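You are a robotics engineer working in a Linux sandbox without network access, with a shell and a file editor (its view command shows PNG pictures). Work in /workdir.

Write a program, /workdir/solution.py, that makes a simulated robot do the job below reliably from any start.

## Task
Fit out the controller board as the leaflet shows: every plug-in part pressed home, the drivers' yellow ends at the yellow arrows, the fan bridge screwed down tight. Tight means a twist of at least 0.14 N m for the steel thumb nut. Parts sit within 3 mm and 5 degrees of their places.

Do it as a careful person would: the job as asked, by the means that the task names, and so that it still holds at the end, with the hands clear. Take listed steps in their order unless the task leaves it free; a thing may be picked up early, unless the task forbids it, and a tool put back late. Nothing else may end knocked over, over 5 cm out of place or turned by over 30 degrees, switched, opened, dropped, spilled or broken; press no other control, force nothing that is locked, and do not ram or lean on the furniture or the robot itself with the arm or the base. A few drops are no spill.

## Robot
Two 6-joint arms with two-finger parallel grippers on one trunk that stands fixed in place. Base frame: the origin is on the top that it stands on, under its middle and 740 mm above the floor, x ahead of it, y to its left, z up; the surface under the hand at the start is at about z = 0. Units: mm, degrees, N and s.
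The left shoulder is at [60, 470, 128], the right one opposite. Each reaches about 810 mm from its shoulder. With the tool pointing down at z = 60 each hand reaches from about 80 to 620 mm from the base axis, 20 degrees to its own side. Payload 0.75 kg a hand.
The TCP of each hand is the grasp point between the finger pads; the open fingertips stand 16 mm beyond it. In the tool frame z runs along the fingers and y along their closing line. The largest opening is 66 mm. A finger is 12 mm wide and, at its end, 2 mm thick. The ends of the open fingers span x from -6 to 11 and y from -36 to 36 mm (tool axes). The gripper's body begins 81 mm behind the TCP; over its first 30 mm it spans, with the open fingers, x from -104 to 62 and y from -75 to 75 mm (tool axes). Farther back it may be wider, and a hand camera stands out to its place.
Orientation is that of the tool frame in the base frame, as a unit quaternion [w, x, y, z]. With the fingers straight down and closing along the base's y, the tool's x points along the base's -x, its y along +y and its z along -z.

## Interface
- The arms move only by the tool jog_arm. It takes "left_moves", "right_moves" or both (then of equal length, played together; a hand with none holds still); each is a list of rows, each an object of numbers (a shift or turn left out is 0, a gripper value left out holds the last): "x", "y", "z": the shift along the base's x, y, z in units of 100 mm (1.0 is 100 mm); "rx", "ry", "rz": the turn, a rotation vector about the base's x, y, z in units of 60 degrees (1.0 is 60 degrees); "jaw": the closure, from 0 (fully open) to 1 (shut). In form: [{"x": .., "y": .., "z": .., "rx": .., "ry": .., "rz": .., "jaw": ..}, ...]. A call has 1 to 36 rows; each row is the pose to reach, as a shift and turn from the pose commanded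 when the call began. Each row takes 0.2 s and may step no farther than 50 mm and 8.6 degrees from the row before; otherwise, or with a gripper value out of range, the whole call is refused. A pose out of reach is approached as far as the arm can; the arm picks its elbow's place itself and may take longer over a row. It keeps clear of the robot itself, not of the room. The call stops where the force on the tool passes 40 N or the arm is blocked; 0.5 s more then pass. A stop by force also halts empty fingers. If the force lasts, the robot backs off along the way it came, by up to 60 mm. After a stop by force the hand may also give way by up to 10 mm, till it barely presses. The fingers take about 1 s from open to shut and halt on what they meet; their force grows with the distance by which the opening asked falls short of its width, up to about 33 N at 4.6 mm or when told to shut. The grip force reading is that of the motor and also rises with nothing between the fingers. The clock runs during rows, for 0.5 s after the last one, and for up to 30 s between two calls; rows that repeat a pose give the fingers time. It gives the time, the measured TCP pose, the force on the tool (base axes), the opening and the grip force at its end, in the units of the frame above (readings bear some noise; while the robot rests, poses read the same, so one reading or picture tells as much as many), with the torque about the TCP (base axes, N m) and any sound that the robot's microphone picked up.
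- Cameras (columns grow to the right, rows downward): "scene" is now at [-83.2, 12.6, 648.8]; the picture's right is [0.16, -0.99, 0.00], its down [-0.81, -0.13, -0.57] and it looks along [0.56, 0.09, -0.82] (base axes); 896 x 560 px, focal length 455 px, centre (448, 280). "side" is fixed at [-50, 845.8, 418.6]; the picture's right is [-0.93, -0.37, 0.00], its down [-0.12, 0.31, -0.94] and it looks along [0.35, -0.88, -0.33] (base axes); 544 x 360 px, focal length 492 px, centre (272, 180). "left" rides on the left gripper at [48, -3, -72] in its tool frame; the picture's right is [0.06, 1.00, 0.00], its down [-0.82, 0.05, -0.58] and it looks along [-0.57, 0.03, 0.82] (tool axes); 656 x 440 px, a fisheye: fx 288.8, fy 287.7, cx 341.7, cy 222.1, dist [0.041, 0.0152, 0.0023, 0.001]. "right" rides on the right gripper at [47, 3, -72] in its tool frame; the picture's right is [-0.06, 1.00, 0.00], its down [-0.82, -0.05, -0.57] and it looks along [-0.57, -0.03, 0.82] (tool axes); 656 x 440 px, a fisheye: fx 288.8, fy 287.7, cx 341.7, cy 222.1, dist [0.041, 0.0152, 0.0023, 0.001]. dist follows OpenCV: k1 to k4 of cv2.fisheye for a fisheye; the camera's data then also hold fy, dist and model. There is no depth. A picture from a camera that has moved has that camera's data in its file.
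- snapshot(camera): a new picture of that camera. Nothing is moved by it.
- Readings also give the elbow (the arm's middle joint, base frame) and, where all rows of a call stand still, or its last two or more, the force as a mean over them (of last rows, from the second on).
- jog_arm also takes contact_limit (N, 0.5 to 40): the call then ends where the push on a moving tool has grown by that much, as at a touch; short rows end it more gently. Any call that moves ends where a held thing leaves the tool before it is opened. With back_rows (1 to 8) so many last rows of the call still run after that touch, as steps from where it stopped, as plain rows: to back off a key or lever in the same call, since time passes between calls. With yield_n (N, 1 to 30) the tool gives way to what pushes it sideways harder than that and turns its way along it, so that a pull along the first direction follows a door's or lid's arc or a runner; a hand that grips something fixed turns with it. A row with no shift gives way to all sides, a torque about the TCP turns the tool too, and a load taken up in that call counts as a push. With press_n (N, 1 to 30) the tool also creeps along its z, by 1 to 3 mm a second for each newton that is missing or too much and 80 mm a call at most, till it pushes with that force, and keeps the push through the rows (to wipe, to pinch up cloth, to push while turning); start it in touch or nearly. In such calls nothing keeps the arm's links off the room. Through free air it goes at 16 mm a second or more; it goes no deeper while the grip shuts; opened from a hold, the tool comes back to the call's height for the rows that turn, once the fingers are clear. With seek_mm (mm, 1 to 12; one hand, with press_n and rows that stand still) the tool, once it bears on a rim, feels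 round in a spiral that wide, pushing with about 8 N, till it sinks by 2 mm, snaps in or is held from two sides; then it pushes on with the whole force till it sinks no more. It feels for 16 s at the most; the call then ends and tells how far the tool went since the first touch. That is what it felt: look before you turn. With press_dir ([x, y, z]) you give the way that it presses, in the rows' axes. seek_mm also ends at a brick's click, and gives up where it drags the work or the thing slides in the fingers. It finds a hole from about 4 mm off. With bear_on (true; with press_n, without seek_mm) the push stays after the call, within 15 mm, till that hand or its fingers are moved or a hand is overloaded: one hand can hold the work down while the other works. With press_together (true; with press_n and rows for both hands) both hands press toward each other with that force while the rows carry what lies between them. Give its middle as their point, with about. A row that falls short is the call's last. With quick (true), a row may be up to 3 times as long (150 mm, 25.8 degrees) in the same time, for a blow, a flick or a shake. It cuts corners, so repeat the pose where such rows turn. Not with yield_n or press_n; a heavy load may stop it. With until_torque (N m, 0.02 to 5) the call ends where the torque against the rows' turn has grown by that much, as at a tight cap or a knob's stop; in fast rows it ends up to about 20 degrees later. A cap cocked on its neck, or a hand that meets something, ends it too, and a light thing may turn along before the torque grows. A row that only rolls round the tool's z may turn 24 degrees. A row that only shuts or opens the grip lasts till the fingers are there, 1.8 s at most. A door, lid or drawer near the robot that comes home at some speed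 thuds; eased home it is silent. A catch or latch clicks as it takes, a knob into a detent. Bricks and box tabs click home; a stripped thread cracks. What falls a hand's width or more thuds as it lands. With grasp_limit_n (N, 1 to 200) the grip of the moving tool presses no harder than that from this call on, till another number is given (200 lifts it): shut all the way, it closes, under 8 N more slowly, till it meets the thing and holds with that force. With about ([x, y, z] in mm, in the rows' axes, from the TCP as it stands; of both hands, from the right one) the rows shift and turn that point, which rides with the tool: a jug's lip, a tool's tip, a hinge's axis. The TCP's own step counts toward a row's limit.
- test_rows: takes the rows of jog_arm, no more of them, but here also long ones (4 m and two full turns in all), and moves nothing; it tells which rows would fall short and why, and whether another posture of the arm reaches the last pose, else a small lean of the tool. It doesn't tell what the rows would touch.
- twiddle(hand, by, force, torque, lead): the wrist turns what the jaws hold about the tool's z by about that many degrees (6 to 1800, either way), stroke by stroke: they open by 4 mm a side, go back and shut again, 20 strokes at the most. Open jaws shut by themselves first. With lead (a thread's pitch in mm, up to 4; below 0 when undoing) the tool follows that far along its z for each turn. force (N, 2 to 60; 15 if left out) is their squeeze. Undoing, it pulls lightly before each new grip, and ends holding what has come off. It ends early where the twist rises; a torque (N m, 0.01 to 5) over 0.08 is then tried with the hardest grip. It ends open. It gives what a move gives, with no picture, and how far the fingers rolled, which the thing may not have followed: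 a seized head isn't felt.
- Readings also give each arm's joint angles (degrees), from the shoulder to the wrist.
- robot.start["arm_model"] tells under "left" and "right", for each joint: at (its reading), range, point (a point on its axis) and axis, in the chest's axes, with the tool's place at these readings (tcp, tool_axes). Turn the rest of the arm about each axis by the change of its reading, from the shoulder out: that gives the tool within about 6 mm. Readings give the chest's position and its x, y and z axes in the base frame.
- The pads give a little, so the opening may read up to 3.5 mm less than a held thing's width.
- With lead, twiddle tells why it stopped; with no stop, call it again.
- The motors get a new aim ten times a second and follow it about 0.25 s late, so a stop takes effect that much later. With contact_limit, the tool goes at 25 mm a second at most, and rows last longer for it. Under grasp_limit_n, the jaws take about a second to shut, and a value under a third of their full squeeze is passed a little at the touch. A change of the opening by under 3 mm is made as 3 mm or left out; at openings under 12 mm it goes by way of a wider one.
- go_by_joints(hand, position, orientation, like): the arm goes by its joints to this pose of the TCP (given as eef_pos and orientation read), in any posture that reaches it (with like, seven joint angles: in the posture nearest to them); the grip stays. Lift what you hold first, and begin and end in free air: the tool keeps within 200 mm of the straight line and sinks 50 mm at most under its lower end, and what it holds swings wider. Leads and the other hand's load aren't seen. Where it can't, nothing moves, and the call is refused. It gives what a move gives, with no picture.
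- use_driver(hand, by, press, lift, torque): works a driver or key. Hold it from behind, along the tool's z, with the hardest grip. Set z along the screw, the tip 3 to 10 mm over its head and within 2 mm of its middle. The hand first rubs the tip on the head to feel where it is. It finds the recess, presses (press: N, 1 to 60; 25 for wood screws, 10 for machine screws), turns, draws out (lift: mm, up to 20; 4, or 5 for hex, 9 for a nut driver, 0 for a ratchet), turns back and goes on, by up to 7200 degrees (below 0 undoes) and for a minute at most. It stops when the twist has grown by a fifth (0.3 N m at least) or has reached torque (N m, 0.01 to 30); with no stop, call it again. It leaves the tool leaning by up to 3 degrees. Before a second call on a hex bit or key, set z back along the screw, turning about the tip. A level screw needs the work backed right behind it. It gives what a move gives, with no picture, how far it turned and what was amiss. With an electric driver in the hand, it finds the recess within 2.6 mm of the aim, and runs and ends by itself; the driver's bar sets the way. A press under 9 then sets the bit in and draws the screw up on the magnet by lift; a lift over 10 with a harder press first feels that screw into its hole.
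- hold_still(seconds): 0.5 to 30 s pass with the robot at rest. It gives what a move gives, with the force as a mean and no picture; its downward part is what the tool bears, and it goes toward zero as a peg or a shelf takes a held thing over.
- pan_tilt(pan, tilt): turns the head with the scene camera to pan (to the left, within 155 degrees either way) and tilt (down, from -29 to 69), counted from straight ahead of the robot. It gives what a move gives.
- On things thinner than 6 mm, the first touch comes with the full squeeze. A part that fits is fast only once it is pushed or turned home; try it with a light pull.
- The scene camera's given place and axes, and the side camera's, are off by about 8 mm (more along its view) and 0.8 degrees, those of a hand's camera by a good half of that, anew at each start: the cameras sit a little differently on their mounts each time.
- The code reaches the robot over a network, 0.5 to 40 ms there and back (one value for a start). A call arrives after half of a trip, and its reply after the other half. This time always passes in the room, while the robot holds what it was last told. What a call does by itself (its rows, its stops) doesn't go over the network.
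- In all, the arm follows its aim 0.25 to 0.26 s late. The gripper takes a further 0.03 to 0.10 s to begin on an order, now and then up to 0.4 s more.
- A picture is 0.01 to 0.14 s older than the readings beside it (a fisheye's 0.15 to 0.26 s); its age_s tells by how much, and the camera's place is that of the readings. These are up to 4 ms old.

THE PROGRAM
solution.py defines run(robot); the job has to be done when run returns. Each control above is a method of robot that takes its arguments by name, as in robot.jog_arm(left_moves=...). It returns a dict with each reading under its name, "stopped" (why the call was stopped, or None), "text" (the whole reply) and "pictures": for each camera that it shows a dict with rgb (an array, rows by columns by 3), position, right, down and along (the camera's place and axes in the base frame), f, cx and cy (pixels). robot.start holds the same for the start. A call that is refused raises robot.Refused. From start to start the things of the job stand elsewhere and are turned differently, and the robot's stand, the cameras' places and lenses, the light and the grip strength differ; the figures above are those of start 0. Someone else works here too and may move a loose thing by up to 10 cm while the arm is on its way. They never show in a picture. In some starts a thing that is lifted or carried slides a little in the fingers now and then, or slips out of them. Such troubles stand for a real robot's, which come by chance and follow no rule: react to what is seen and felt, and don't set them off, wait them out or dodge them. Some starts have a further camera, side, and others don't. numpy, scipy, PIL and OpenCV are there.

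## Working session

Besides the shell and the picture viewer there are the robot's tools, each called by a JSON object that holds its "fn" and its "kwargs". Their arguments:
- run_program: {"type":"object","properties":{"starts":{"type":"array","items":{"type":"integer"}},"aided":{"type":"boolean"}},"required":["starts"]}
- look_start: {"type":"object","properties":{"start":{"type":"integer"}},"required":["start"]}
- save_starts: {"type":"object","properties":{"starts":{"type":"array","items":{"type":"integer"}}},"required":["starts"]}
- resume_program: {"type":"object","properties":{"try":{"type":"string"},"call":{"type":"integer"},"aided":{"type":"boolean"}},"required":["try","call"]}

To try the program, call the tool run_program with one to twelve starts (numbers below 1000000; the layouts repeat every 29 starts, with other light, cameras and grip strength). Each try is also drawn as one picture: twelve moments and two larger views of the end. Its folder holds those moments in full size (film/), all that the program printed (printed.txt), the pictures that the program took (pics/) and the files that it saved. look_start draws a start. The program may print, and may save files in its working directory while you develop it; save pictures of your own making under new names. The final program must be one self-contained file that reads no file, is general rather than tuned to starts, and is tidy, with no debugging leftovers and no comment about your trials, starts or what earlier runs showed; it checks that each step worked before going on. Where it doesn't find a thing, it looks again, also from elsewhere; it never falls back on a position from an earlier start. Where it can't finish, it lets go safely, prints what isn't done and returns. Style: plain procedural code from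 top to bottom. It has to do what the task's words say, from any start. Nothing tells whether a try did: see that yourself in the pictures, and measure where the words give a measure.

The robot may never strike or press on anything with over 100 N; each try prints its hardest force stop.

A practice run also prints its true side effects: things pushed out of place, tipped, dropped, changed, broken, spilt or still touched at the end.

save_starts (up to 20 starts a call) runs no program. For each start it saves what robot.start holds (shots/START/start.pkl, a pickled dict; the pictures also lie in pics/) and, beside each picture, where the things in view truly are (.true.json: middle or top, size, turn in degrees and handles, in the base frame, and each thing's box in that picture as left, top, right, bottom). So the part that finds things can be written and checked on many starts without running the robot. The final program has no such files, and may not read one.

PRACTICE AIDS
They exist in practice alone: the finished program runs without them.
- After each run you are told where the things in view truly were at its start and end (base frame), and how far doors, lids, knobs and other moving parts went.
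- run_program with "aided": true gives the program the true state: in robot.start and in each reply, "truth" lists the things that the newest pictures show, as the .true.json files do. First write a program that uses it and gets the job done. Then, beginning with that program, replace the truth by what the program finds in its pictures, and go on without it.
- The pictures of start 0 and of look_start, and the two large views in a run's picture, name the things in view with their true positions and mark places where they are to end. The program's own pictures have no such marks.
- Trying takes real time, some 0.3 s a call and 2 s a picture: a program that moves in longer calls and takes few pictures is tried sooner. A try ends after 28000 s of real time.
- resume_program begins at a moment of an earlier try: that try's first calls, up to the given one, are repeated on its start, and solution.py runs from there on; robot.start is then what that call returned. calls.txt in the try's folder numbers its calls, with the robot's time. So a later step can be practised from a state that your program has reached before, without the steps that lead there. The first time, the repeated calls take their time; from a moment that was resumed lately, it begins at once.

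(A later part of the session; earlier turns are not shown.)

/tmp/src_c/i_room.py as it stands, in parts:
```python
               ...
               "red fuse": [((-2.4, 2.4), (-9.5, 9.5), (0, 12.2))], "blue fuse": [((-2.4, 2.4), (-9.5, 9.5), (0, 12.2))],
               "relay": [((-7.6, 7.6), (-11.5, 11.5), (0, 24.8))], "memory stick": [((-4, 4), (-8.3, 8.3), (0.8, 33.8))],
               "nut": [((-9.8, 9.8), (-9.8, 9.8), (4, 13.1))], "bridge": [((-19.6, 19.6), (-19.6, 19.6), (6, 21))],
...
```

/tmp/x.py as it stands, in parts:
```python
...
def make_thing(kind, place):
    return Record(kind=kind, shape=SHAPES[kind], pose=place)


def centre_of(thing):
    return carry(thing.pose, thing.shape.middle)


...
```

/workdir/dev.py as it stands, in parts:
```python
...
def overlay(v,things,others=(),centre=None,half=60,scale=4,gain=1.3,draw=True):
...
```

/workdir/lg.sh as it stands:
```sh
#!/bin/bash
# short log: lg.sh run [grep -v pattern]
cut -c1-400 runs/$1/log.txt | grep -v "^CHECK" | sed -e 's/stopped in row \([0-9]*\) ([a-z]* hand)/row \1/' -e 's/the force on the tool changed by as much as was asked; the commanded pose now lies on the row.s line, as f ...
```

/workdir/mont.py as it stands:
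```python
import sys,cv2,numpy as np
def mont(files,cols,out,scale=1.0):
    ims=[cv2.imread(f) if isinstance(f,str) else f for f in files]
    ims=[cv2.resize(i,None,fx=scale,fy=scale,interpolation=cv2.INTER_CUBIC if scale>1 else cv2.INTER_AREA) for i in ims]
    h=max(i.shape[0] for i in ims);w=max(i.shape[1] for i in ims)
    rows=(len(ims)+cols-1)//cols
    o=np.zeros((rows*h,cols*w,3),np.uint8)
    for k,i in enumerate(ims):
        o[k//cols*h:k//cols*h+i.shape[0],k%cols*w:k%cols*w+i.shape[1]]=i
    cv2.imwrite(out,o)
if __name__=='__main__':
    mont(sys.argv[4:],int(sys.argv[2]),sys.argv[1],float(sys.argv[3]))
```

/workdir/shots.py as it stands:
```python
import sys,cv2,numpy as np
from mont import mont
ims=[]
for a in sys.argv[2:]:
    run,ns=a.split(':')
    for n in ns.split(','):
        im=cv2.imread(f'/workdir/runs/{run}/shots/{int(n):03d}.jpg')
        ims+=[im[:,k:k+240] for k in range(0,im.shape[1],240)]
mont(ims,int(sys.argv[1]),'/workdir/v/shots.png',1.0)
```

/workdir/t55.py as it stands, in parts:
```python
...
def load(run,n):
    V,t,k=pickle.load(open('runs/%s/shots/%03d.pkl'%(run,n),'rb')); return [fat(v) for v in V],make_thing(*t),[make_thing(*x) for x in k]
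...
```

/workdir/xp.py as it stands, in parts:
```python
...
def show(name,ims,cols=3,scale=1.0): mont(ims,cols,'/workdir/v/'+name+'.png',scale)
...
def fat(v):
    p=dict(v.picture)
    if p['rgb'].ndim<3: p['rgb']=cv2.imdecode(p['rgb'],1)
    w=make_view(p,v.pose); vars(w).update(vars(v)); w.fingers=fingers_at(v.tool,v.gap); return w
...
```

```bash
cd /workdir; ls runs/031_start29 runs/031_start29/film; ls runs/031_start29/pics | tail -5; ls runs/031_start29/pics | wc -l; ./lg.sh 031_start29 "reach\|REFUSED\|lined" 170 | awk '/=== task 10/,0'
```

```text
runs/031_start29:
calls.txt
ck
film
film.png
log.txt
pics
printed.txt
push.txt
settle.txt
shots
solution.py
survey.pkl

runs/031_start29/film:
00_0s.png
01_43s.png
02_158s.png
03_250s.png
04_384s.png
05_588s.png
06_898s.png
07_1110s.png
08_1373s.png
09_1687s.png
10_2308s.png
11_2583s.png
992_left.png
993_left.json
993_left.png
996_left.json
996_left.png
746
1791/1320/203 === task 10 black plug 
1804/1331/206 inspect black plug trust 0.40 met 0.65 ok #100
1804/1331/209 plan right worth 1.69 hold 0.52 margin 3.0 slant 29 width 6.4 up [-0.01 -1. -0.01] 
1825/1344/209 at grip [-0.63 -0.2 -0.44] gap 15.5 F [-1.0, 0.9, 0.3] 
1826/1345/209 shut 5.4 of 6.4 
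1834/1350/211 meeting [210. -10. 115.] slants 60.0 60.0 worth 1.30 hold 1.00 
1838/1355/212 held right met 0.42 trust 0.13 gap 5.4 moved [ 3.5 0. -3.1 1.8 22.3 1.2] true [216.0, -5.0, 120.0] yaw -146.0 tilt 60, off [-2.4 -2. 3.8] tilt 38 #103
1843/1359/212 meeting [280. -10. 115.] slants 66.0 36.0 worth 1.30 hold 1.00 
1846/1364/213 held right met 0.50 trust 0.14 gap 5.4 moved [ -1.6 -0. 1.5 -1. -30.1 -0.3] true [288.0, -6.0, 115.0] yaw -168.0 tilt 56, off [-1.5 -0.6 0.7] tilt 64 #104
1864/1372/214 meeting [210. -10. 115.] slants 54.0 78.0 worth 1.30 hold 1.00 
1868/1377/214 held right met 0.52 trust 0.20 gap 5.4 moved [-0.3 0.1 0.7 -1.1 7.7 -1. ] true [213.0, -4.0, 113.0] yaw -42.0 tilt 70, off [-0.1 -0.7 -0.2] tilt 71 #105
1882/1388/214 at grip [-1.17 0.44 0.19] gap 18.0 F [-0.2, -0.5, -0.8] 
1883/1389/214 shut 10.8 of 11.8 
1907/1408/216 held left met 0.57 trust 0.16 gap 10.8 moved [-1. -0.1 -1.8 0.3 -2. 0.8] true [252.0, 15.0, 130.0] yaw -15.0 tilt 42, off [-0.4 -0.2 -0. ] tilt 43 #108
1907/1408/216 goal slant 2 room 3.0 
1925/1422/216 lowered to 4.1 [-0.7 -0.64 7.84] F [-0.1, 0.8, 1.8] 
1928/1423/216 nudged [-0.85 -0.62 7.77] [0.8, -0.8, 15.6] 
1945/1424/217 stop left None [4.4, -8.3, 10.7] 
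1946/1426/217 looked [ 0.13 -0.27 4.27] 
1948/1427/217 push 12 [ 0.98 -0.17 3.86] F [ 1.6 -1.2 18.4] asked [ 0. 0. 12.] gap 10.8 
1951/1428/217 push 22 [ 0.72 -0.14 1.93] F [ 1.4 -1.7 18.5] asked [-0.49 0.82 22. ] gap 10.8 
1954/1429/217 push 32 [ 0.69 -0.27 -0.4 ] F [ 2.6 -1.5 25. ] asked [-1.04 2.07 32. ] gap 10.8 
1957/1430/217 push 42 [ 0.68 0.07 -1.03] F [ 2.4 -6.1 27.9] asked [-2.57 3.05 41.6 ] gap 10.8 
1959/1431/217 push 48 [ 0.7 -0.34 -2.94] F [ 1.2 3.7 30.3] asked [-3.94 7.99 47.72] gap 10.8 
1960/1433/217 pushed [ 0.15 -0.48 -2.81] 
1964/1437/217 left true [241.0, 115.0, 25.0] yaw -89.0 tilt 0, off [-0.3 -0.2 -0.2] tilt 0 
1973/1446/219 inspect black plug trust 0.03 met 0.38 ok #109
1973/1447/219 SEAT black plug felt 0.0 aside 0.2 up 0.2 turn 2.0 true [241.0, 115.0, 25.0] yaw -89.0 tilt 0, off [-0.4 0. 0. ] tilt 2 
1973/1447/219 done 10 black plug True rss 314 
1973/1447/219 === task 11 bridge 
1984/1456/223 inspect bridge trust 0.09 met 0.39 ok #110
1984/1456/225 plan left worth 2.60 hold 1.00 margin 3.0 slant 1 width 39.2 up [-0.02 -0. 1. ] 
2008/1469/225 at grip [ 0.66 0.1 -1.52] gap 47.9 F [2.4, -2.9, 0.4] 
2009/1470/225 shut 38.9 of 39.2 
2011/1472/226 held bridge met 0.41 gap 38.9 moved [ 0.1 0.1 -0.1 -0. -0.8 -0.4] #113
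2011/1472/226 goal slant 1 room 3.0 
2014/1475/226 held bridge met 0.41 gap 38.9 moved [ 1. -0. 0.1 -0.1 1.6 -0.1] #114
2017/1478/226 held bridge met 0.40 gap 38.9 moved [0.1 0. 0.1 0. 0.1 0. ] #115
2019/1480/227 held bridge met 0.42 gap 38.9 moved [-0. -0. -0.1 -0. -0. -0. ] #116
2026/1485/227 lowered to 14.8 [ 0.32 -0.36 15.54] F [2.4, -2.7, -0.5] 
2026/1486/227 held bridge met 0.41 gap 38.9 moved [ 0.1 0. -0.1 -0. 0. 0. ] #117
2029/1487/227 lowered to 10.8 [ 0.47 0.22 11.02] F [0.1, -1.0, 0.0] 
2032/1488/227 lowered to -1.0 [ 0.71 -0.36 0.08] F [0.3, -0.9, -1.9] 
2036/1492/227 left true [321.0, 170.0, 59.0] yaw -90.0 tilt 0, off [-0.3 -0.2 -0.8] tilt 0 
2044/1501/228 inspect bridge trust 0.21 met 0.51 ok #118
2044/1502/228 SEAT bridge felt 0.0 aside 0.4 up -0.3 turn 0.3 true [321.0, 170.0, 59.0] yaw -90.0 tilt 0, off [ 0. 0. -1.1] tilt 0 
2044/1502/228 done 11 bridge True rss 314 
2044/1502/228 === task 12 nut 
2055/1511/229 inspect nut trust 0.51 met 0.76 ok #119
2055/1511/229 plan left worth 2.59 hold 0.94 margin 3.0 slant 9 width 19.6 up [ 0.07 -0.15 0.99] 
2070/1521/230 at grip [-0.1 -0.46 -0.08] gap 29.2 F [1.3, 0.5, -0.9] 
2071/1522/230 shut 18.7 of 19.6 
2092/1539/232 held left met 0.71 trust 0.11 gap 18.7 moved [ 0.9 0.1 0.3 0. 0.8 -1. ] true [256.0, 19.0, 130.0] yaw 131.0 tilt 42, off [-0.2 -0.8 -0.7] tilt 42 #122
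2092/1539/232 goal slant 1 room 3.0 
2107/1550/233 lowered to 8.8 [-0.46 0.91 9.02] F [1.3, -0.6, -0.9] 
2109/1551/233 lowered to 3.5 [-0.23 1.03 4.4 ] F [-0.3, 0.5, 6.7] 
2113/1555/233 left true [321.0, 250.0, 65.0] yaw 97.0 tilt 0, off [-0.3 -0.2 -4.8] tilt 0 
2136/1569/233 stroke 275 False [-0.23 -0.74 6.24] gap 18.7 q [ 41. -76. 106. -0. 57. -137.] 
2158/1577/233 stroke 550 False [ 0.76 -0.67 6.93] gap 18.7 q [ 42. -76. 106. -1. 57. -137.] 
2175/1583/233 stroke 825 False [ 0.49 -0.61 6.58] gap 18.7 q [ 42. -76. 106. -1. 57. -137.] 
2192/1589/233 stroke 1100 False [ 0.68 -0.75 5.95] gap 18.4 q [ 41. -76. 106. -0. 57. -137.] 
2211/1597/233 stroke 1375 False [ 0.28 -0.45 6.36] gap 17.6 q [ 41. -76. 106. -0. 57. -137.] 
2232/1606/234 stroke 1650 False [-0.36 -0.56 5.57] gap 17.6 q [ 42. -76. 106. -0. 57. -137.] 
2248/1612/234 stroke 1925 False [ 0.15 -0.66 6.39] gap 17.6 q [ 42. -76. 106. -1. 57. -137.] 
2265/1618/234 stop left row 3: the torque grew by the amount asked; the commanded pose is now the measured one [1.5, -0.6, 2.9] 
2266/1619/234 stroke 2198 True [ 0.11 -0.6 5.78] gap 17.6 q [ 41. -76. 106. -0. 57. -135.] 
2286/1627/234 twiddle the twist at the wrist rose to the torque asked for [ 0.02 -0.21 -0.04] true [321.0, 250.0, 61.0] yaw 59.0 tilt 0, off [-0.3 -0.2 -0.8] tilt 0 
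2290/1630/234 done 12 nut True rss 314 
2290/1630/234 === task 13 nut 
2300/1639/235 inspect nut trust 0.22 met 0.67 ok #123
2300/1639/235 plan left worth 2.63 hold 0.94 margin 3.0 slant 0 width 19.6 up [ 0. -0. 1.] 
2314/1649/236 at grip [-0.08 -0.2 0.3 ] gap 28.4 F [0.8, -0.7, 0.9] 
2316/1650/236 shut 18.7 of 19.6 
2335/1666/238 held left met 0.78 trust 0.13 gap 18.4 moved [ 0.5 -0. -0.1 0.3 0.7 0.3] true [257.0, 19.0, 127.0] yaw -43.0 tilt 41, off [ 0.3 -0.3 -0.3] tilt 42 #126
2335/1666/238 goal slant 1 room 3.0 
2356/1681/239 lowered to 8.8 [ 0.73 -0.01 7.97] F [0.6, -0.4, -1.1] 
2358/1682/239 lowered to 3.5 [0.79 0.4 4.92] F [0.8, -0.4, -0.3] 
2362/1686/239 left true [321.0, 90.0, 65.0] yaw -124.0 tilt 0, off [-0.3 -0.2 -4.8] tilt 0 
2387/1700/240 stroke 275 False [ 1. -0.64 4.91] gap 17.6 q [ 57. -55. 76. -0. 66. -138.] 
2410/1709/240 stroke 550 False [ 2.46 -1.35 6.03] gap 17.6 q [ 57. -55. 76. -1. 66. -137.] 
2431/1718/240 stroke 825 False [ 1.07 -0.81 5.25] gap 17.6 q [ 57. -56. 76. -0. 66. -137.] 
2453/1727/240 stroke 1099 False [ 0.8 -0.82 5.98] gap 17.6 q [ 57. -56. 76. -1. 66. -137.] 
2472/1734/240 stroke 1374 False [ 0.86 -0.69 5.92] gap 17.6 q [ 57. -56. 76. -1. 66. -137.] 
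2494/1743/240 stroke 1649 False [-0.27 -0.42 5.61] gap 17.6 q [ 57. -56. 76. -0. 66. -137.] 
2517/1752/240 stroke 1924 False [ 1.56 -0.84 7.02] gap 17.6 q [ 57. -55. 75. -1. 67. -137.] 
2536/1759/240 stroke 2198 False [ 0.56 -0.48 5.91] gap 17.6 q [ 57. -55. 76. -1. 66. -137.] 
2550/1767/240 stop left row 5: the torque grew by the amount asked; the commanded pose is now the measured one [-1.5, 1.1, 0.5] 
2551/1768/240 stroke 2214 True [ 0.55 -0.36 6.63] gap 17.6 q [ 57. -55. 75. -1. 67. 122.] 
2575/1777/241 twiddle the twist at the wrist rose to the torque asked for [-0.06 1.89 0.25] true [321.0, 90.0, 60.0] yaw -156.0 tilt 0, off [-0.3 -0.2 0.2] tilt 0 
2579/1780/241 done 13 nut True rss 314 
```

View /workdir/runs/031_start29/film.png

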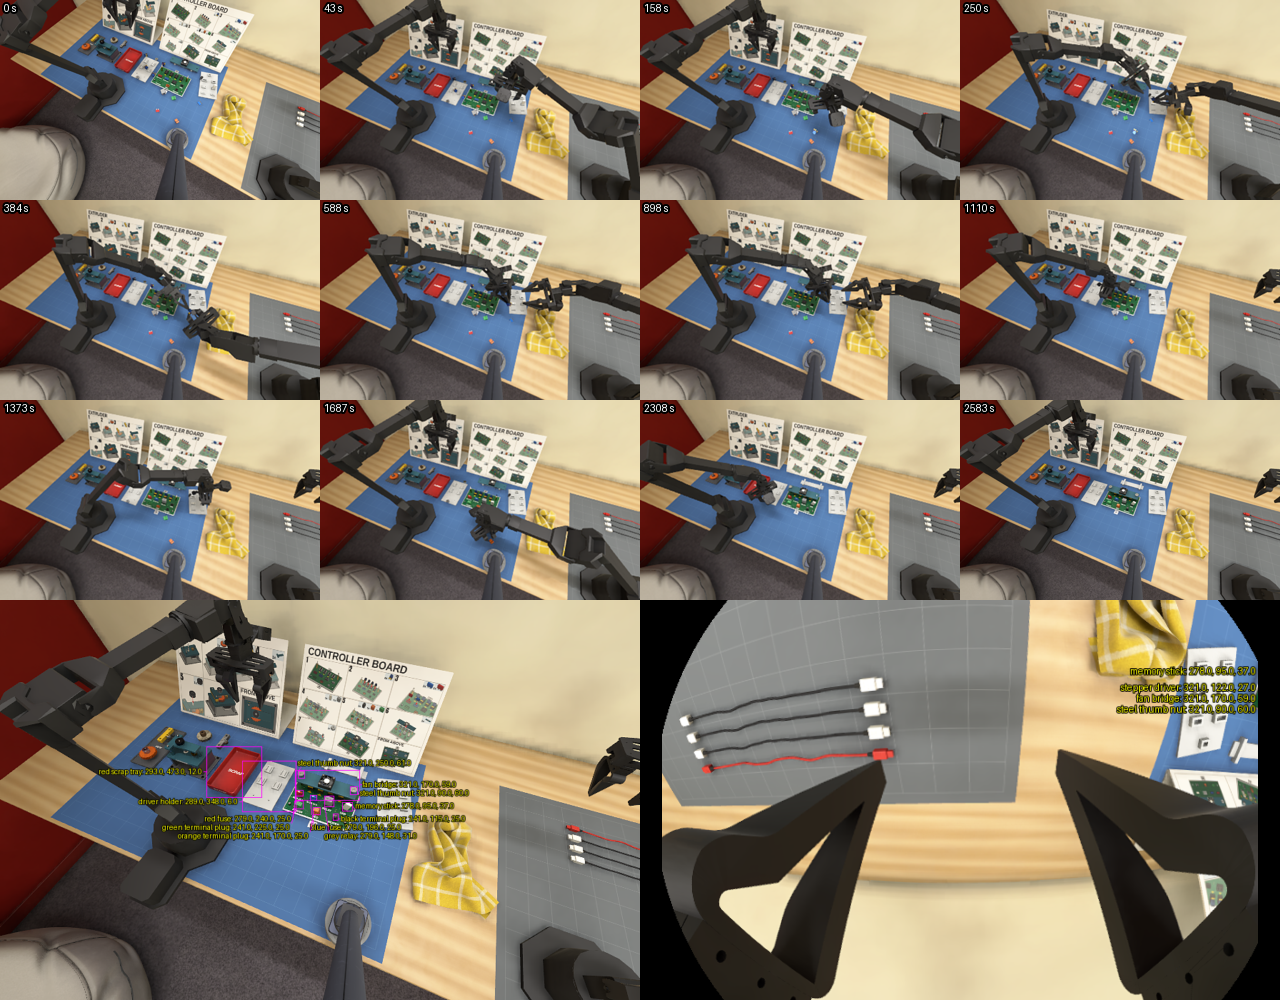

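```bash
cd /workdir; cat > t70.py <<'E'
from xp import *
ims=[]
for run,ns in [a.split(':') for a in sys.argv[1:]]:
  for n in ns.split(','):
    V,(k,p),K=pickle.load(open(f'runs/{run}/shots/{int(n):03d}.pkl','rb')); V=[fat(v) for v in V]; K=[make_thing(a,b) for a,b in K]+[make_thing(k,p)]
    st=[t for t in K if t.kind=='memory stick'][0]; O=[t for t in K if t is not st]
    for v in V[:3]: ims.append(overlay(v,[st],O,centre_of(st),45,3,1.1)); cv2.putText(ims[-1],run+' '+n,(2,14),0,0.45,(0,255,255))
show('a',ims,6)
E
for s in 24 22; do grep "inspect \(orange\|black\|bridge\|green\)" runs/031_start$s/log.txt | cut -c1-100; done; python3 t70.py 031_start29:81,109,118; cat src/i_room.py
```

```text
1437/1024/160 inspect green plug trust 0.41 met 0.66 ok #73
1545/1108/170 inspect green plug trust 0.11 met 0.52 ok #80
1558/1121/171 inspect orange plug trust 0.49 met 0.74 ok #81
1676/1206/184 inspect orange plug trust 0.12 met 0.55 ok #88
1685/1216/186 inspect black plug trust 0.45 met 0.70 ok #89
1838/1310/204 inspect black plug trust 0.03 met 0.36 ok #96
1849/1320/208 inspect bridge trust 0.11 met 0.41 ok #97
1914/1369/214 inspect bridge trust 0.19 met 0.49 ok #105
1484/1054/164 inspect green plug trust 0.49 met 0.74 ok #78
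1611/1135/175 inspect green plug trust 0.06 met 0.51 ok #85
1642/1158/178 inspect green plug trust 0.07 met 0.52 ok #86
1655/1170/179 inspect orange plug trust 0.54 met 0.81 ok #87
1792/1260/197 inspect orange plug trust 0.14 met 0.59 ok #94
1824/1283/199 inspect orange plug trust 0.13 met 0.57 ok #95
1834/1293/200 inspect black plug trust 0.38 met 0.63 ok #96
1970/1380/219 inspect black plug trust 0.04 met 0.42 ok #103
2001/1403/221 inspect black plug trust 0.04 met 0.41 ok #104
2032/1426/224 inspect black plug trust 0.03 met 0.39 ok #105
2044/1436/227 inspect bridge trust 0.12 met 0.42 ok #106
2094/1475/233 inspect bridge trust 0.18 met 0.48 ok #114


# ---------------------------------------------------------------- the room that a hand needs and has

MAP_CORNER, MAP_SIZE = np.array([-150, -450]), (900, 1200)
MARGINS = (0.6, 1.5, 3, 12)
STRAY_HEIGHT = 22
BODY = planes_of([box((-104, 66), (-76, 76), (-200, -81), "finger"), box((-50, 50), (-50, 50), (-300, -200), "finger")])
BODY_OUTLINE = [(66, -40), (66, 40), (34, 76), (-44, 76), (-104, 52), (-104, -52), (-44, -76), (34, -76)]


def skin(solids, spacing):
    """Points on the sides of solids, in rings that lie closer where a solid is narrow."""
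    points = []
    for solid in solids:
        share, length = 0, norm(solid.upper[0] - solid.lower[0])
        while share < 1:
            ring = solid.lower + share * (solid.upper - solid.lower)
            step = spacing * np.clip(norm(ring[2] - ring[0]) / 25, 0.45, 1.2)
            for a, b in zip(ring, np.roll(ring, -1, 0)):
                points += list(np.linspace(a, b, int(norm(b - a) / step) + 1, endpoint=False))
            share += step / length
    return np.array(points)


FINGER_SKIN = skin(finger_solids(1), 4.5)
BODY_SKIN = np.r_[skin([prism(BODY_OUTLINE, (-81, -205), "finger"), box((-45, 45), (-45, 45), (-225, -300), "finger")], 20),
                  [(x, y, -81) for x in np.linspace(-84, 46, 8) for y in np.linspace(-50, 50, 6)], [(48, 0, -70)]]


def finger_points(gaps, reach=100):
    """Points on both fingers, up to reach behind the tips, in the tool's frame for each opening."""
    points = FINGER_SKIN[FINGER_SKIN[:, 2] > TIP[2] - reach] + np.multiply.outer(np.asarray(gaps) / 2, Y)[..., None, :]
    return np.concatenate([points, points * [1, -1, 1]], -2)


def carry_each(poses, points):
    return points @ np.swapaxes(poses[..., :3, :3], -1, -2) + poses[..., None, :3, 3]


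def relief(things):
    """Maps of how high things stand, one mm a cell, widened by each of the margins. The widest allows for stray parts."""
    heights = np.zeros(MAP_SIZE, np.float32)
    for thing in things:
        for solid, planes in zip(thing.shape.firm, thing.shape.bulk.planes):
            corners = carry(thing.pose, np.r_[solid.lower, solid.upper])[:, :2] - MAP_CORNER
            low = np.clip(np.floor(corners.min(0)), 0, MAP_SIZE).astype(int)
            high = np.clip(np.ceil(corners.max(0)) + 1, 0, MAP_SIZE).astype(int)
            normals = planes[:, :3] @ thing.pose[:3, :3].T
            rises = np.where(np.abs(normals[:, 2]) < 1e-4, 1e-4, normals[:, 2])
            cells = np.moveaxis(np.mgrid[low[0]:high[0], low[1]:high[1]], 0, 2) + MAP_CORNER
            levels = (planes[:, 3] + normals @ thing.pose[:3, 3] - cells @ normals[:, :2].T) / rises
            top, bottom = levels[..., rises > 0].min(2), levels[..., rises < 0].max(2)
            window = heights[low[0]:high[0], low[1]:high[1]]
            np.maximum(window, np.where(top >= bottom, top, 0), out=window)
    discs = [(np.hypot(*np.mgrid[-int(m) - 1:int(m) + 2, -int(m) - 1:int(m) + 2]) <= m + 0.45).astype(np.uint8) for m in MARGINS]
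    maps = [cv2.dilate(heights, disc) for disc in discs]
    return [*maps[:-1], np.maximum(maps[-1], STRAY_HEIGHT)]


def headroom(heights, points):
    """How far the lowest of each set of points lies over a map of heights."""
    cells = np.clip(np.rint(points[..., :2] - MAP_CORNER).astype(np.int32), 0, np.array(MAP_SIZE) - 1)
    return (points[..., 2] - heights[cells[..., 0], cells[..., 1]]).min(-1)


def side_room(maps, points):
    """The widest margin that each set of points keeps from things; below zero by as much as it sinks into them."""
    room = np.minimum(headroom(maps[0], points) - 0.7, 0)
    for margin, heights in zip(MARGINS[:3], maps):
        room = np.where(headroom(heights, points) >= 0.7, margin, room)
    return room


def hand_headroom(maps, tools, gap, carried=np.zeros((0, 3))):
    """How far a hand, and points that it carries, stay over things and a wide margin round them."""
    return headroom(maps[-1], carry_each(tools, np.r_[finger_points(gap)[::5], BODY_SKIN, carried]))


def hands_apart(tool, gap, tools, gaps, reach=45):
    """How far the fingers of hands at some poses stay from those of another hand, up to reach behind their tips."""
    relative = inverse(tool) @ tools
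    rooms = []
    for points, width in ((carry_each(relative, finger_points(gaps, reach)), gap),
                          (carry_each(inverse(relative), finger_points(gap, reach)), np.reshape(gaps, (-1, 1)))):
        points[..., 1] = np.abs(points[..., 1]) - width / 2
        rooms.append(clearance(FINGERS[1].bulk, points.reshape(-1, 3)).reshape(len(tools), -1).min(1))
    return np.minimum(*rooms)


def bodies_apart(tool, tools):
    """How far hands at some poses stay from the body of another hand, and it from theirs."""
    points = np.r_[BODY_SKIN, finger_points(30)[::9]]
    return np.minimum(*(clearance(BODY, carry_each(relative, points).reshape(-1, 3)).reshape(len(tools), -1).min(1)
                        for relative in (inverse(tool) @ tools, inverse(tools) @ tool)))


# ---------------------------------------------------------------- ways to grip a part

# The blocks by which each kind of part may be pinched, as ranges of x, y and z.
GRIP_BLOCKS = {"driver": [((-4.5, 9.4), (-6.35, 6.35), (4.05, 17)), ((-10.2, 10.2), (-7.6, 7.6), (0, 4.05))],
               "red fuse": [((-2.4, 2.4), (-9.5, 9.5), (0, 12.2))], "blue fuse": [((-2.4, 2.4), (-9.5, 9.5), (0, 12.2))],
               "relay": [((-7.6, 7.6), (-11.5, 11.5), (0, 24.8))], "memory stick": [((-4, 4), (-8.3, 8.3), (0.8, 33.8))],
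               "nut": [((-9.8, 9.8), (-9.8, 9.8), (4, 13.1))], "bridge": [((-19.6, 19.6), (-19.6, 19.6), (6, 21))],
               **{name: [((-5.9, 5.9), (-width / 2, width / 2), (0, 13.9)), ((-3.2, 3.2), (0.4 - width / 2, width / 2 - 0.4), (-8.1, 0))]
                  for name, width in PLUG_WIDTHS.items()}}
# The blocks by which some may be pinched from end to end, where their sides cannot be got at.
END_BLOCKS = {"red fuse": ((-2.3, 2.3), (-5.5, 5.5), (-6.8, 12.2)), "blue fuse": ((-2.3, 2.3), (-5.5, 5.5), (-6.8, 12.2)),
              **{name: ((-3.2, 3.2), (0.4 - width / 2, width / 2 - 0.4), (-8.1, 13.9)) for name, width in PLUG_WIDTHS.items()}}
PAD = np.array([(x, 0, TIP[2] - depth) for depth in (0, 1.4, 2.8, 4.2, 5.6) for x in TIP[0] + np.linspace(-4.5, 4.5, 10)])


def select(record, index):
    return Record(**{name: column[index] for name, column in vars(record).items()})


def room_on_part(shape, tools, widths):
    """How far the fingers stay from sinking into the part that they pinch, there and on their way in."""
    points = finger_points(widths, 22)[:, ::2] * [1.15, 1, 1] - [0.5, 0, 0]
    points = np.concatenate([points + back * Z for back in (1, -5, -11)], 1)
    return clearance(shape.bulk, carry_each(tools, points).reshape(-1, 3)).reshape(len(tools), -1).min(1)


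@functools.cache
def grips_of(kind):
    """Tool poses in a part's frame at which the fingertips can pinch it, with its width there and how well it is held."""
    tools, widths, holds = [], [], []
    pinches = [(ranges, closing) for ranges in GRIP_BLOCKS[kind] for closing in (0, 1)]
    for ranges, closing in pinches + [(ranges, 2) for name, ranges in END_BLOCKS.items() if name == kind]:
        face, across = np.array(ranges, float), np.delete(np.arange(3), closing)
        if kind == "nut":
            face[across[0]] = -2.6, 2.6
        spots = np.tile(face.mean(1), (49, 1))
        spots[:, across] = np.reshape(np.meshgrid(*np.linspace(face[across, 0] + 0.8, face[across, 1] - 0.8, 7).T), (2, -1)).T
        for angle, side in itertools.product(range(0, 360, 15), (1, -1)):
            approach = turn_about(np.eye(3)[closing], angle) @ -np.eye(3)[across[1]]
            turn = frame(approach, np.cross(side * np.eye(3)[closing], approach))
            pads = spots[:, None] + (PAD - TIP) @ turn.T
            inside = np.clip(np.minimum(pads - face[:, 0], face[:, 1] - pads)[..., across].min(2) + 0.5, 0, 1)
            tips = inside.reshape(49, 5, 10)[:, 0] * inside.reshape(49, 5, 10)[:, 2]
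            lever = np.abs(tips @ (PAD[:10, 0] - TIP[0])) / (tips.sum(1) + 1e-6)
            for index in np.nonzero(tips.sum(1) > 3)[0]:
                tools.append(pose(turn, spots[index] - turn @ TIP))
                widths.append(np.ptp(face[closing]))
                holds.append(np.sqrt(inside[index].mean()) - 0.08 * lever[index] - 0.25 * (closing == 2))
    grips = Record(tools=np.array(tools), widths=np.array(widths), holds=np.array(holds))
    grips = select(grips, in_batches(functools.partial(room_on_part, SHAPES[kind]), 200, grips.tools, grips.widths) > -0.2)
    if kind == "nut":
        turns = np.array([pose(turn_about(Z, angle)) for angle in (0, 30, 60)])
        grips = Record(tools=(turns[:, None] @ grips.tools).reshape(-1, 4, 4), widths=np.tile(grips.widths, 3), holds=np.tile(grips.holds, 3))
    return grips


@functools.cache
def rough_grips(kind):
    """Grips that meet a part aslant, so that it turns in the jaws as they shut."""
    grips = grips_of(kind)
    grips = select(grips, np.random.default_rng(6).permutation(np.nonzero(grips.holds > 0.6)[0])[:700])
    angles = np.array([-26, -14, 14, 26] * 2)
    leans = np.array([shift(*TIP) @ pose(turn_about(axis, angle)) @ shift(*-TIP) for axis, angle in zip([X] * 4 + [Z] * 4, angles)])
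    grips = Record(tools=(grips.tools[:, None] @ leans).reshape(-1, 4, 4), widths=np.repeat(grips.widths, len(leans)),
                   holds=(grips.holds[:, None] - 0.15 - np.abs(angles) / 100).ravel())
    return select(grips, in_batches(functools.partial(room_on_part, SHAPES[kind]), 200, grips.tools, grips.widths + 6) > 0.2)


def turning_grips():
    """Grips with a nut's axis on the tool's axis, so that the wrist can turn it."""
    heights = np.tile([5.0, 6.5, 8.0], 24)
    tools = [pose(turn_about(Z, 15 * (k // 3)) @ frame(-Z, X), (0, 0, height + TIP[2])) for k, height in enumerate(heights)]
    return Record(tools=np.array(tools), widths=np.full(72, 19.6), holds=1.3 - heights / 14)
```

View /workdir/v/a.png

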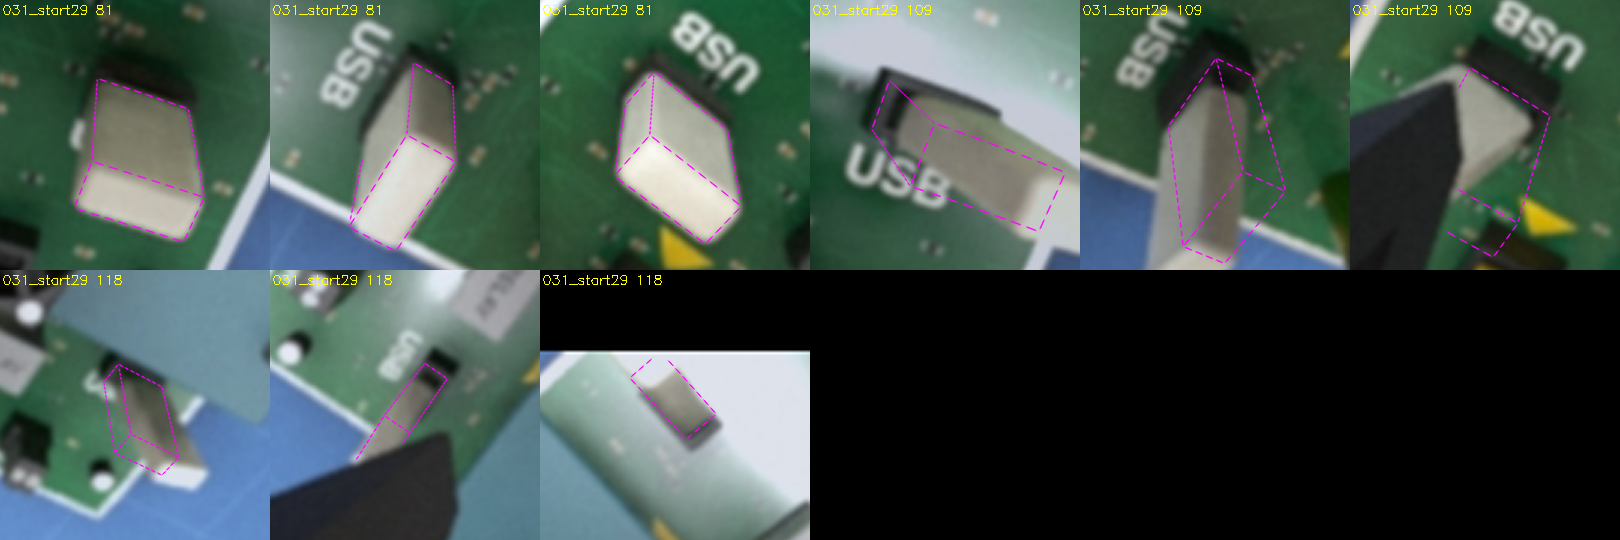

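```bash
cd /workdir; ./lg.sh 031_start21 "reach\|REFUSED\|lined\|push \|at grip" 170 | awk '/=== task 4/,/done 4/' | head -50; echo; ./lg.sh 031_start21 "reach\|REFUSED\|lined" 170 | awk '/=== task 8/,/done 9/' | grep -v "push " | head -70
```

```text
798/589/137 === task 4 blue fuse 
813/602/139 inspect blue fuse trust 0.20 met 0.46 true [304.0, 13.0, 9.0] yaw 125.0 tilt 90, off [-1.4 -0.5 -2.9] tilt 90 #39
813/602/144 plan left aside worth 0.35 hold 0.67 margin -0.8 slant 1 width 19.0 up [ 1. 0.01 -0. ] 
850/624/145 take failed 
865/638/147 inspect blue fuse trust 0.56 met 0.81 ok #42
865/638/149 plan right worth 1.73 hold 0.81 margin 1.5 slant 0 width 19.0 up [-1. 0.01 0. ] 
894/657/150 take failed 
908/668/152 inspect blue fuse trust 0.02 met 0.34 true [282.0, 20.0, 9.0] yaw 121.0 tilt 90, off [ 6.1 2.5 -1.1] tilt 68 #45
923/681/158 search near [309. 16. 9.] [('blue fuse', '0.32', 'ok')] 
939/690/159 inspect blue fuse trust 0.12 met 0.76 ok #46
939/690/162 no plan 
953/701/163 inspect blue fuse trust 0.11 met 0.72 ok #47
953/701/166 no plan 
968/712/167 inspect blue fuse trust 0.12 met 0.74 ok #48
968/712/170 no plan 
982/723/171 inspect blue fuse trust 0.13 met 0.78 ok #49
982/723/174 no plan 
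996/734/175 inspect blue fuse trust 0.12 met 0.75 ok #50
996/734/178 no plan 
1010/744/179 inspect blue fuse trust 0.12 met 0.76 ok #51
1010/744/181 no plan 
1024/755/183 inspect blue fuse trust 0.13 met 0.77 ok #52
1024/755/185 no plan 
1038/766/187 inspect blue fuse trust 0.12 met 0.74 ok #53
1038/766/190 no plan 
1054/777/191 inspect blue fuse trust 0.13 met 0.77 ok #54
1054/777/194 no plan 
1066/786/195 inspect blue fuse trust 0.13 met 0.78 ok #55
1066/786/197 no plan 
1080/797/198 inspect blue fuse trust 0.12 met 0.75 ok #56
1080/797/200 no plan 
1093/807/201 inspect blue fuse trust 0.13 met 0.76 ok #57
1093/807/204 no plan 
1106/818/205 inspect blue fuse trust 0.13 met 0.78 ok #58
1106/818/207 no plan 
1120/828/208 inspect blue fuse trust 0.13 met 0.77 ok #59
1120/828/211 no plan 
1133/839/212 inspect blue fuse trust 0.12 met 0.76 ok #60
1133/839/214 no plan 
1147/850/215 inspect blue fuse trust 0.11 met 0.73 ok #61
1147/850/217 no plan 
1161/861/218 inspect blue fuse trust 0.12 met 0.75 ok #62
1161/861/221 no plan 
1161/861/221 done 4 blue fuse False rss 322 

2019/1486/326 === task 8 green plug 
2032/1498/328 inspect green plug trust 0.21 met 0.46 ok #125
2032/1498/331 plan right worth 2.22 hold 1.00 margin 3.0 slant 10 width 20.0 up [-1. -0. -0.09] 
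2042/1502/332 take failed 
2050/1511/333 inspect green plug trust 0.43 met 0.68 ok #127
2050/1511/335 plan right worth 2.15 hold 0.94 margin 3.0 slant 15 width 20.0 up [ 1. 0.01 -0. ] 
2074/1528/336 at grip [-0.32 -0.25 -3.57] gap 28.8 F [3.0, 6.0, 8.8] 
2078/1530/336 take failed 
2088/1539/337 inspect green plug trust 0.42 met 0.67 ok #130
2088/1539/339 plan right worth 2.18 hold 0.97 margin 3.0 slant 0 width 20.0 up [-1. -0.01 -0.01] 
2108/1552/340 at grip [-0.89 0.04 -0.82] gap 29.1 F [-1.3, -2.7, 0.5] 
2109/1553/340 shut 19.3 of 20.0 
2117/1557/341 meeting [280. -10. 115.] slants 49.0 51.0 worth 1.29 hold 1.00 
2120/1562/342 held right met 0.65 trust 0.40 gap 19.3 moved [-0.5 -0. 1.2 -0.4 1.9 0.5] true [277.0, -13.0, 116.0] yaw -173.0 tilt 51, off [-0.2 -0.5 -0.8] tilt 50 #133
2134/1573/342 at grip [-0.55 1.2 -0.16] gap 17.9 F [0.4, -0.3, 0.0] 
2135/1574/342 shut 10.9 of 11.8 
2157/1593/344 held left met 0.65 trust 0.36 gap 10.9 moved [ 0.6 -0.3 0.9 1.1 -0.3 0.9] true [244.0, 7.0, 125.0] yaw 165.0 tilt 43, off [ 0.5 -0.5 0.1] tilt 43 #136
2157/1593/344 goal slant 1 room 3.0 
2173/1604/345 lowered to 4.1 [-0.11 -1.26 6.57] F [-2.5, 3.0, 5.3] 
2176/1605/345 nudged [-0.06 -1.24 6.19] [-0.3, 0.2, 15.7] 
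2188/1606/345 stop left row 10: SANK [-1.6, 1.1, 3.0] 
2189/1608/345 looked [ 0.15 -0.58 2.44] 
2206/1616/345 pushed [-0.01 -0.68 -0.78] 
2211/1620/345 left true [241.0, 225.0, 25.0] yaw 91.0 tilt 0, off [-0.3 -0.2 -0.2] tilt 0 
2220/1629/348 inspect green plug trust 0.15 met 0.52 ok #137
2220/1630/348 SEAT green plug felt 0.0 aside 0.1 up 0.1 turn 1.1 true [241.0, 225.0, 25.0] yaw 91.0 tilt 0, off [-0.2 -0.3 -0.1] tilt 1 
2220/1630/348 done 8 green plug True rss 322 
2220/1630/348 === task 9 orange plug 
2232/1640/350 inspect orange plug trust 0.39 met 0.64 ok #138
2232/1640/354 plan right worth 1.82 hold 0.66 margin 1.5 slant 1 width 14.2 up [-1. -0.01 0.02] 
2252/1650/355 at grip [0.3 0.44 0.19] gap 23.5 F [0.6, 0.6, -1.0] 
2253/1651/355 shut 13.4 of 14.2 
2263/1655/357 meeting [280. -10. 115.] slants 57.0 49.0 worth 1.30 hold 1.00 
2266/1660/358 held right met 0.71 trust 0.42 gap 13.4 moved [ 0.6 -0.1 -0.1 0.5 -1.7 0.2] true [277.0, -13.0, 117.0] yaw 127.0 tilt 50, off [ 0. -0.2 -0.1] tilt 50 #141
2272/1665/358 at grip [-0.16 0.14 0.21] gap 17.9 F [-0.9, 1.3, -0.4] 
2273/1666/358 shut 10.9 of 11.8 
2298/1685/360 held left met 0.61 trust 0.33 gap 10.9 moved [-0.6 -0.3 2.6 0.4 -0.9 1.2] true [246.0, 6.0, 125.0] yaw -14.0 tilt 42, off [-0.2 -0.9 0.2] tilt 42 #144
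2298/1685/360 goal slant 1 room 3.0 
2313/1696/360 lowered to 4.1 [-0.08 -0.46 6.18] F [-0.1, 0.7, 0.3] 
2316/1697/360 nudged [-0.01 -0.42 5.26] [0.0, -0.8, 9.2] 
2333/1705/361 pushed [-0.02 -0.09 -1.17] 
2338/1709/361 left true [241.0, 170.0, 25.0] yaw -89.0 tilt 0, off [-0.3 -0.2 -0.2] tilt 0 
2347/1718/362 inspect orange plug trust 0.19 met 0.56 ok #145
2347/1719/362 SEAT orange plug felt 0.0 aside 0.1 up 0.4 turn 0.8 true [241.0, 170.0, 25.0] yaw -89.0 tilt 0, off [-0.2 -0.2 0.2] tilt 1 
2347/1719/362 done 9 orange plug True rss 322 
```

```bash
cd /workdir; ./lg.sh 031_start21 "reach\|REFUSED\|lined\|push " 150 | awk '/=== task 12/,0' | head -60; ./lg.sh 031_start21 "REFUSED\|lined\|push " 170 | awk '/=== task 4/,/search near/'; python3 shots.py 2 031_start21:39,41,42,44,46
```

```text
2551/1869/392 === task 12 nut 
2562/1878/394 inspect nut trust -0.05 met 0.03 true [142.0, 247.0, 7.0] yaw 56.0 tilt 0, off [ -0.3 -13.7 3.5] tilt 91 #163
2577/1890/397 search near [145. 253. 6.] [('nut', '0.52', 'ok')] 
2600/1901/398 inspect nut trust 0.47 met 0.72 ok #164
2600/1901/398 plan left worth 2.62 hold 0.94 margin 3.0 slant 1 width 19.6 up [-0.02 0.01 1. ] 
2618/1920/400 at grip [ 3.95 -1.58 -32.55] gap 29.1 F [-0.5, 1.6, 2.3] 
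2622/1922/400 take failed 
2625/1923/400 swing stopped left stopped (left hand): the force on the tool passed its limit at 48 N (the readings are from after the stop); the comma
2626/1925/400 stop left row 1: the force on the tool passed its limit at 56 N (the readings are from after the stop); the commanded pose is now the me
2627/1926/400 swing stopped left row 1: the force on the tool passed its limit at 56 N (the readings are from after the stop); the commanded pose is n
2629/1927/400 swing stopped left stopped (left hand): the force on the tool passed its limit at 45 N (the readings are from after the stop); the comma
2637/1937/402 inspect nut trust 0.01 met 0.32 true [205.0, 193.0, 7.0] yaw 148.0 tilt 0, off [-2.4 -0.9 8.1] tilt 88 #167
2653/1950/407 search near [199. 226. 7.] [('nut', '0.47', 'ok')] 
2661/1951/407 swing stopped left stopped (left hand): the force on the tool passed its limit at 52 N (the readings are from after the stop); the comma
2670/1961/408 inspect nut trust 0.51 met 0.76 ok #168
2670/1961/409 plan left worth 2.63 hold 0.94 margin 3.0 slant 0 width 19.6 up [-0.01 -0. 1. ] 
2676/1966/409 stop left row 4: the force on the tool passed its limit at 52 N (the readings are from after the stop); the commanded pose is now the me
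2685/1973/409 stop left row 3: the force on the tool passed its limit at 44 N (the readings are from after the stop); the commanded pose is now the me
2688/1975/409 stop left row 3: the force on the tool passed its limit at 42 N (the readings are from after the stop); the commanded pose is now the me
2690/1977/409 stop left row 4: the force on the tool passed its limit at 42 N (the readings are from after the stop); the commanded pose is now the me
2693/1979/409 stop left row 3: the force on the tool passed its limit at 43 N (the readings are from after the stop); the commanded pose is now the me
2695/1981/409 stop left row 3: the force on the tool passed its limit at 45 N (the readings are from after the stop); the commanded pose is now the me
2697/1983/409 stop left row 3: the force on the tool passed its limit at 43 N (the readings are from after the stop); the commanded pose is now the me
2700/1985/410 stop left row 4: the force on the tool passed its limit at 42 N (the readings are from after the stop); the commanded pose is now the me
2701/1986/410 at grip [3.38 1.62 2.02] gap 23.8 F [-0.3, 1.9, 7.8] 
2705/1988/410 take failed 
2716/1999/411 inspect nut trust 0.41 met 0.66 ok #171
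2716/1999/412 plan left worth 2.54 hold 0.94 margin 1.5 slant 1 width 19.6 up [-0.01 0.01 1. ] 
2723/2004/412 stop left row 4: the force on the tool passed its limit at 49 N (the readings are from after the stop); the commanded pose is now the me
2725/2006/412 stop left row 3: the force on the tool passed its limit at 58 N (the readings are from after the stop); the commanded pose is now the me
2727/2008/412 stop left row 5: the force on the tool passed its limit at 40 N (the readings are from after the stop); the commanded pose is now the me
2730/2010/412 stop left row 3: the force on the tool passed its limit at 40 N (the readings are from after the stop); the commanded pose is now the me
2734/2014/412 take failed 
2750/2025/414 inspect nut trust 0.57 met 0.82 ok #174
2750/2025/415 plan left worth 2.37 hold 0.94 margin 3.0 slant 1 width 19.6 up [-0.01 0.01 1. ] 
2762/2042/415 at grip [ 9.88 0.8 -25.69] gap 29.1 F [-0.7, 0.7, 1.8] 
2766/2044/415 take failed 
2767/2046/415 stop left row 1: the arm was blocked (arm near the robot's body); the commanded pose is now the measured one [1.1, -1.2, 0.5] 
2767/2047/415 swing stopped left row 1: the arm was blocked (arm near the robot's body); the commanded pose is now the measured one 
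2782/2058/420 inspect nut trust 0.53 met 0.78 ok #177
2782/2058/423 plan left aside worth 0.98 hold 0.72 margin 3.0 slant 14 width 19.6 up [ 0.01 -0.02 1. ] 
2824/2075/424 at grip [ -8.11 -23.79 -50.27] gap 29.1 F [3.4, -2.7, -0.4] 
2828/2077/424 take failed 
2837/2085/425 swing stopped left stopped (left hand): the force on the tool passed its limit at 51 N (the readings are from after the stop); the comma
2840/2088/425 inspect nut trust 0.47 met 0.72 ok #180
2840/2088/426 plan left worth 2.37 hold 0.94 margin 3.0 slant 1 width 19.6 up [0.02 0. 1. ] 
2856/2099/426 take failed 
2871/2109/427 inspect nut trust 0.47 met 0.72 ok #183
2871/2109/429 plan left aside worth 0.98 hold 0.72 margin 3.0 slant 14 width 19.6 up [-0. 0.02 1. ] 
2907/2142/430 at grip [ 22.22 -16.51 -2.67] gap 29.1 F [-0.7, 0.5, 1.4] 
2910/2144/430 take failed 
2937/2150/454 inspect nut trust 0.02 met 0.42 true [207.0, 216.0, 7.0] yaw 157.0 tilt 0, off [17.8 -3. 5.6] tilt 60 #186
2976/2162/485 search near [213. 200. 7.] [('nut', '0.15', 'true [210.0, 194.0, 7.0] yaw 157.0 tilt 0, off [ 98.4 -141.8 0.7] tilt 88')] 
3018/2174/512 inspect nut trust 0.00 met 0.26 true [210.0, 194.0, 7.0] yaw 157.0 tilt 0, off [ 98.8 -141.7 1.2] tilt 86 #187
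3060/2185/549 search near [312. 58. 8.] [('nut', '0.09', 'true [210.0, 194.0, 7.0] yaw 157.0 tilt 0, off [ 160.9 -209.5 12.1] tilt 96')] 
3077/2194/551 inspect nut trust 0.01 met 0.26 true [210.0, 194.0, 7.0] yaw 157.0 tilt 0, off [ 163.2 -210.2 2.1] tilt 83 #188
3092/2206/560 search near [374. -9. 19.] [] 
3120/2221/562 inspect nut trust 0.53 met 0.78 ok #189
3120/2221/563 plan left aside worth 0.96 hold 0.75 margin 3.0 slant 29 width 19.6 up [-0.01 -0. 1. ] 
3150/2238/564 at grip [ 0.93 1.24 -0.98] gap 29.1 F [1.3, -4.2, -2.1] 
798/589/137 === task 4 blue fuse 
813/602/139 inspect blue fuse trust 0.20 met 0.46 true [304.0, 13.0, 9.0] yaw 125.0 tilt 90, off [-1.4 -0.5 -2.9] tilt 90 #39
813/602/144 plan left aside worth 0.35 hold 0.67 margin -0.8 slant 1 width 19.0 up [ 1. 0.01 -0. ] 
826/608/145 reach left 11 met 0.22 [ 0.2 -0.8 0.4 0.2 0. -0.2] fix [-0.3 -0.1 -0. -0.1 -0.1 -0. ] #40
833/614/145 reach left 0 met 0.22 [ 0.2 -0.8 0.8 0.3 0. -0.1] fix [-0.4 0.1 -0.1 -0. -0.2 -0.1] #41
846/622/145 at grip [ 0.78 -2.49 -8.21] gap 23.5 F [-2.1, 4.6, 20.0] 
850/624/145 take failed 
865/638/147 inspect blue fuse trust 0.56 met 0.81 ok #42
865/638/149 plan right worth 1.73 hold 0.81 margin 1.5 slant 0 width 19.0 up [-1. 0.01 0. ] 
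870/641/149 reach right 11 met 0.81 [ 0. 0.1 -0.4 0.6 -0.6 -0.1] fix [-0.2 0. -0. -0. -0.1 0.1] #43
877/647/150 reach right 0 met 0.74 [-0. 0.1 -0.3 0.6 -0.7 0.2] fix [-0. 0.5 0.7 0. -0.1 0.1] #44
890/655/150 at grip [ 1.81 -1.1 -7.63] gap 24.4 F [-1.7, -4.3, 13.2] 
894/657/150 take failed 
908/668/152 inspect blue fuse trust 0.02 met 0.34 true [282.0, 20.0, 9.0] yaw 121.0 tilt 90, off [ 6.1 2.5 -1.1] tilt 68 #45
923/681/158 search near [309. 16. 9.] [('blue fuse', '0.32', 'ok')] 
```

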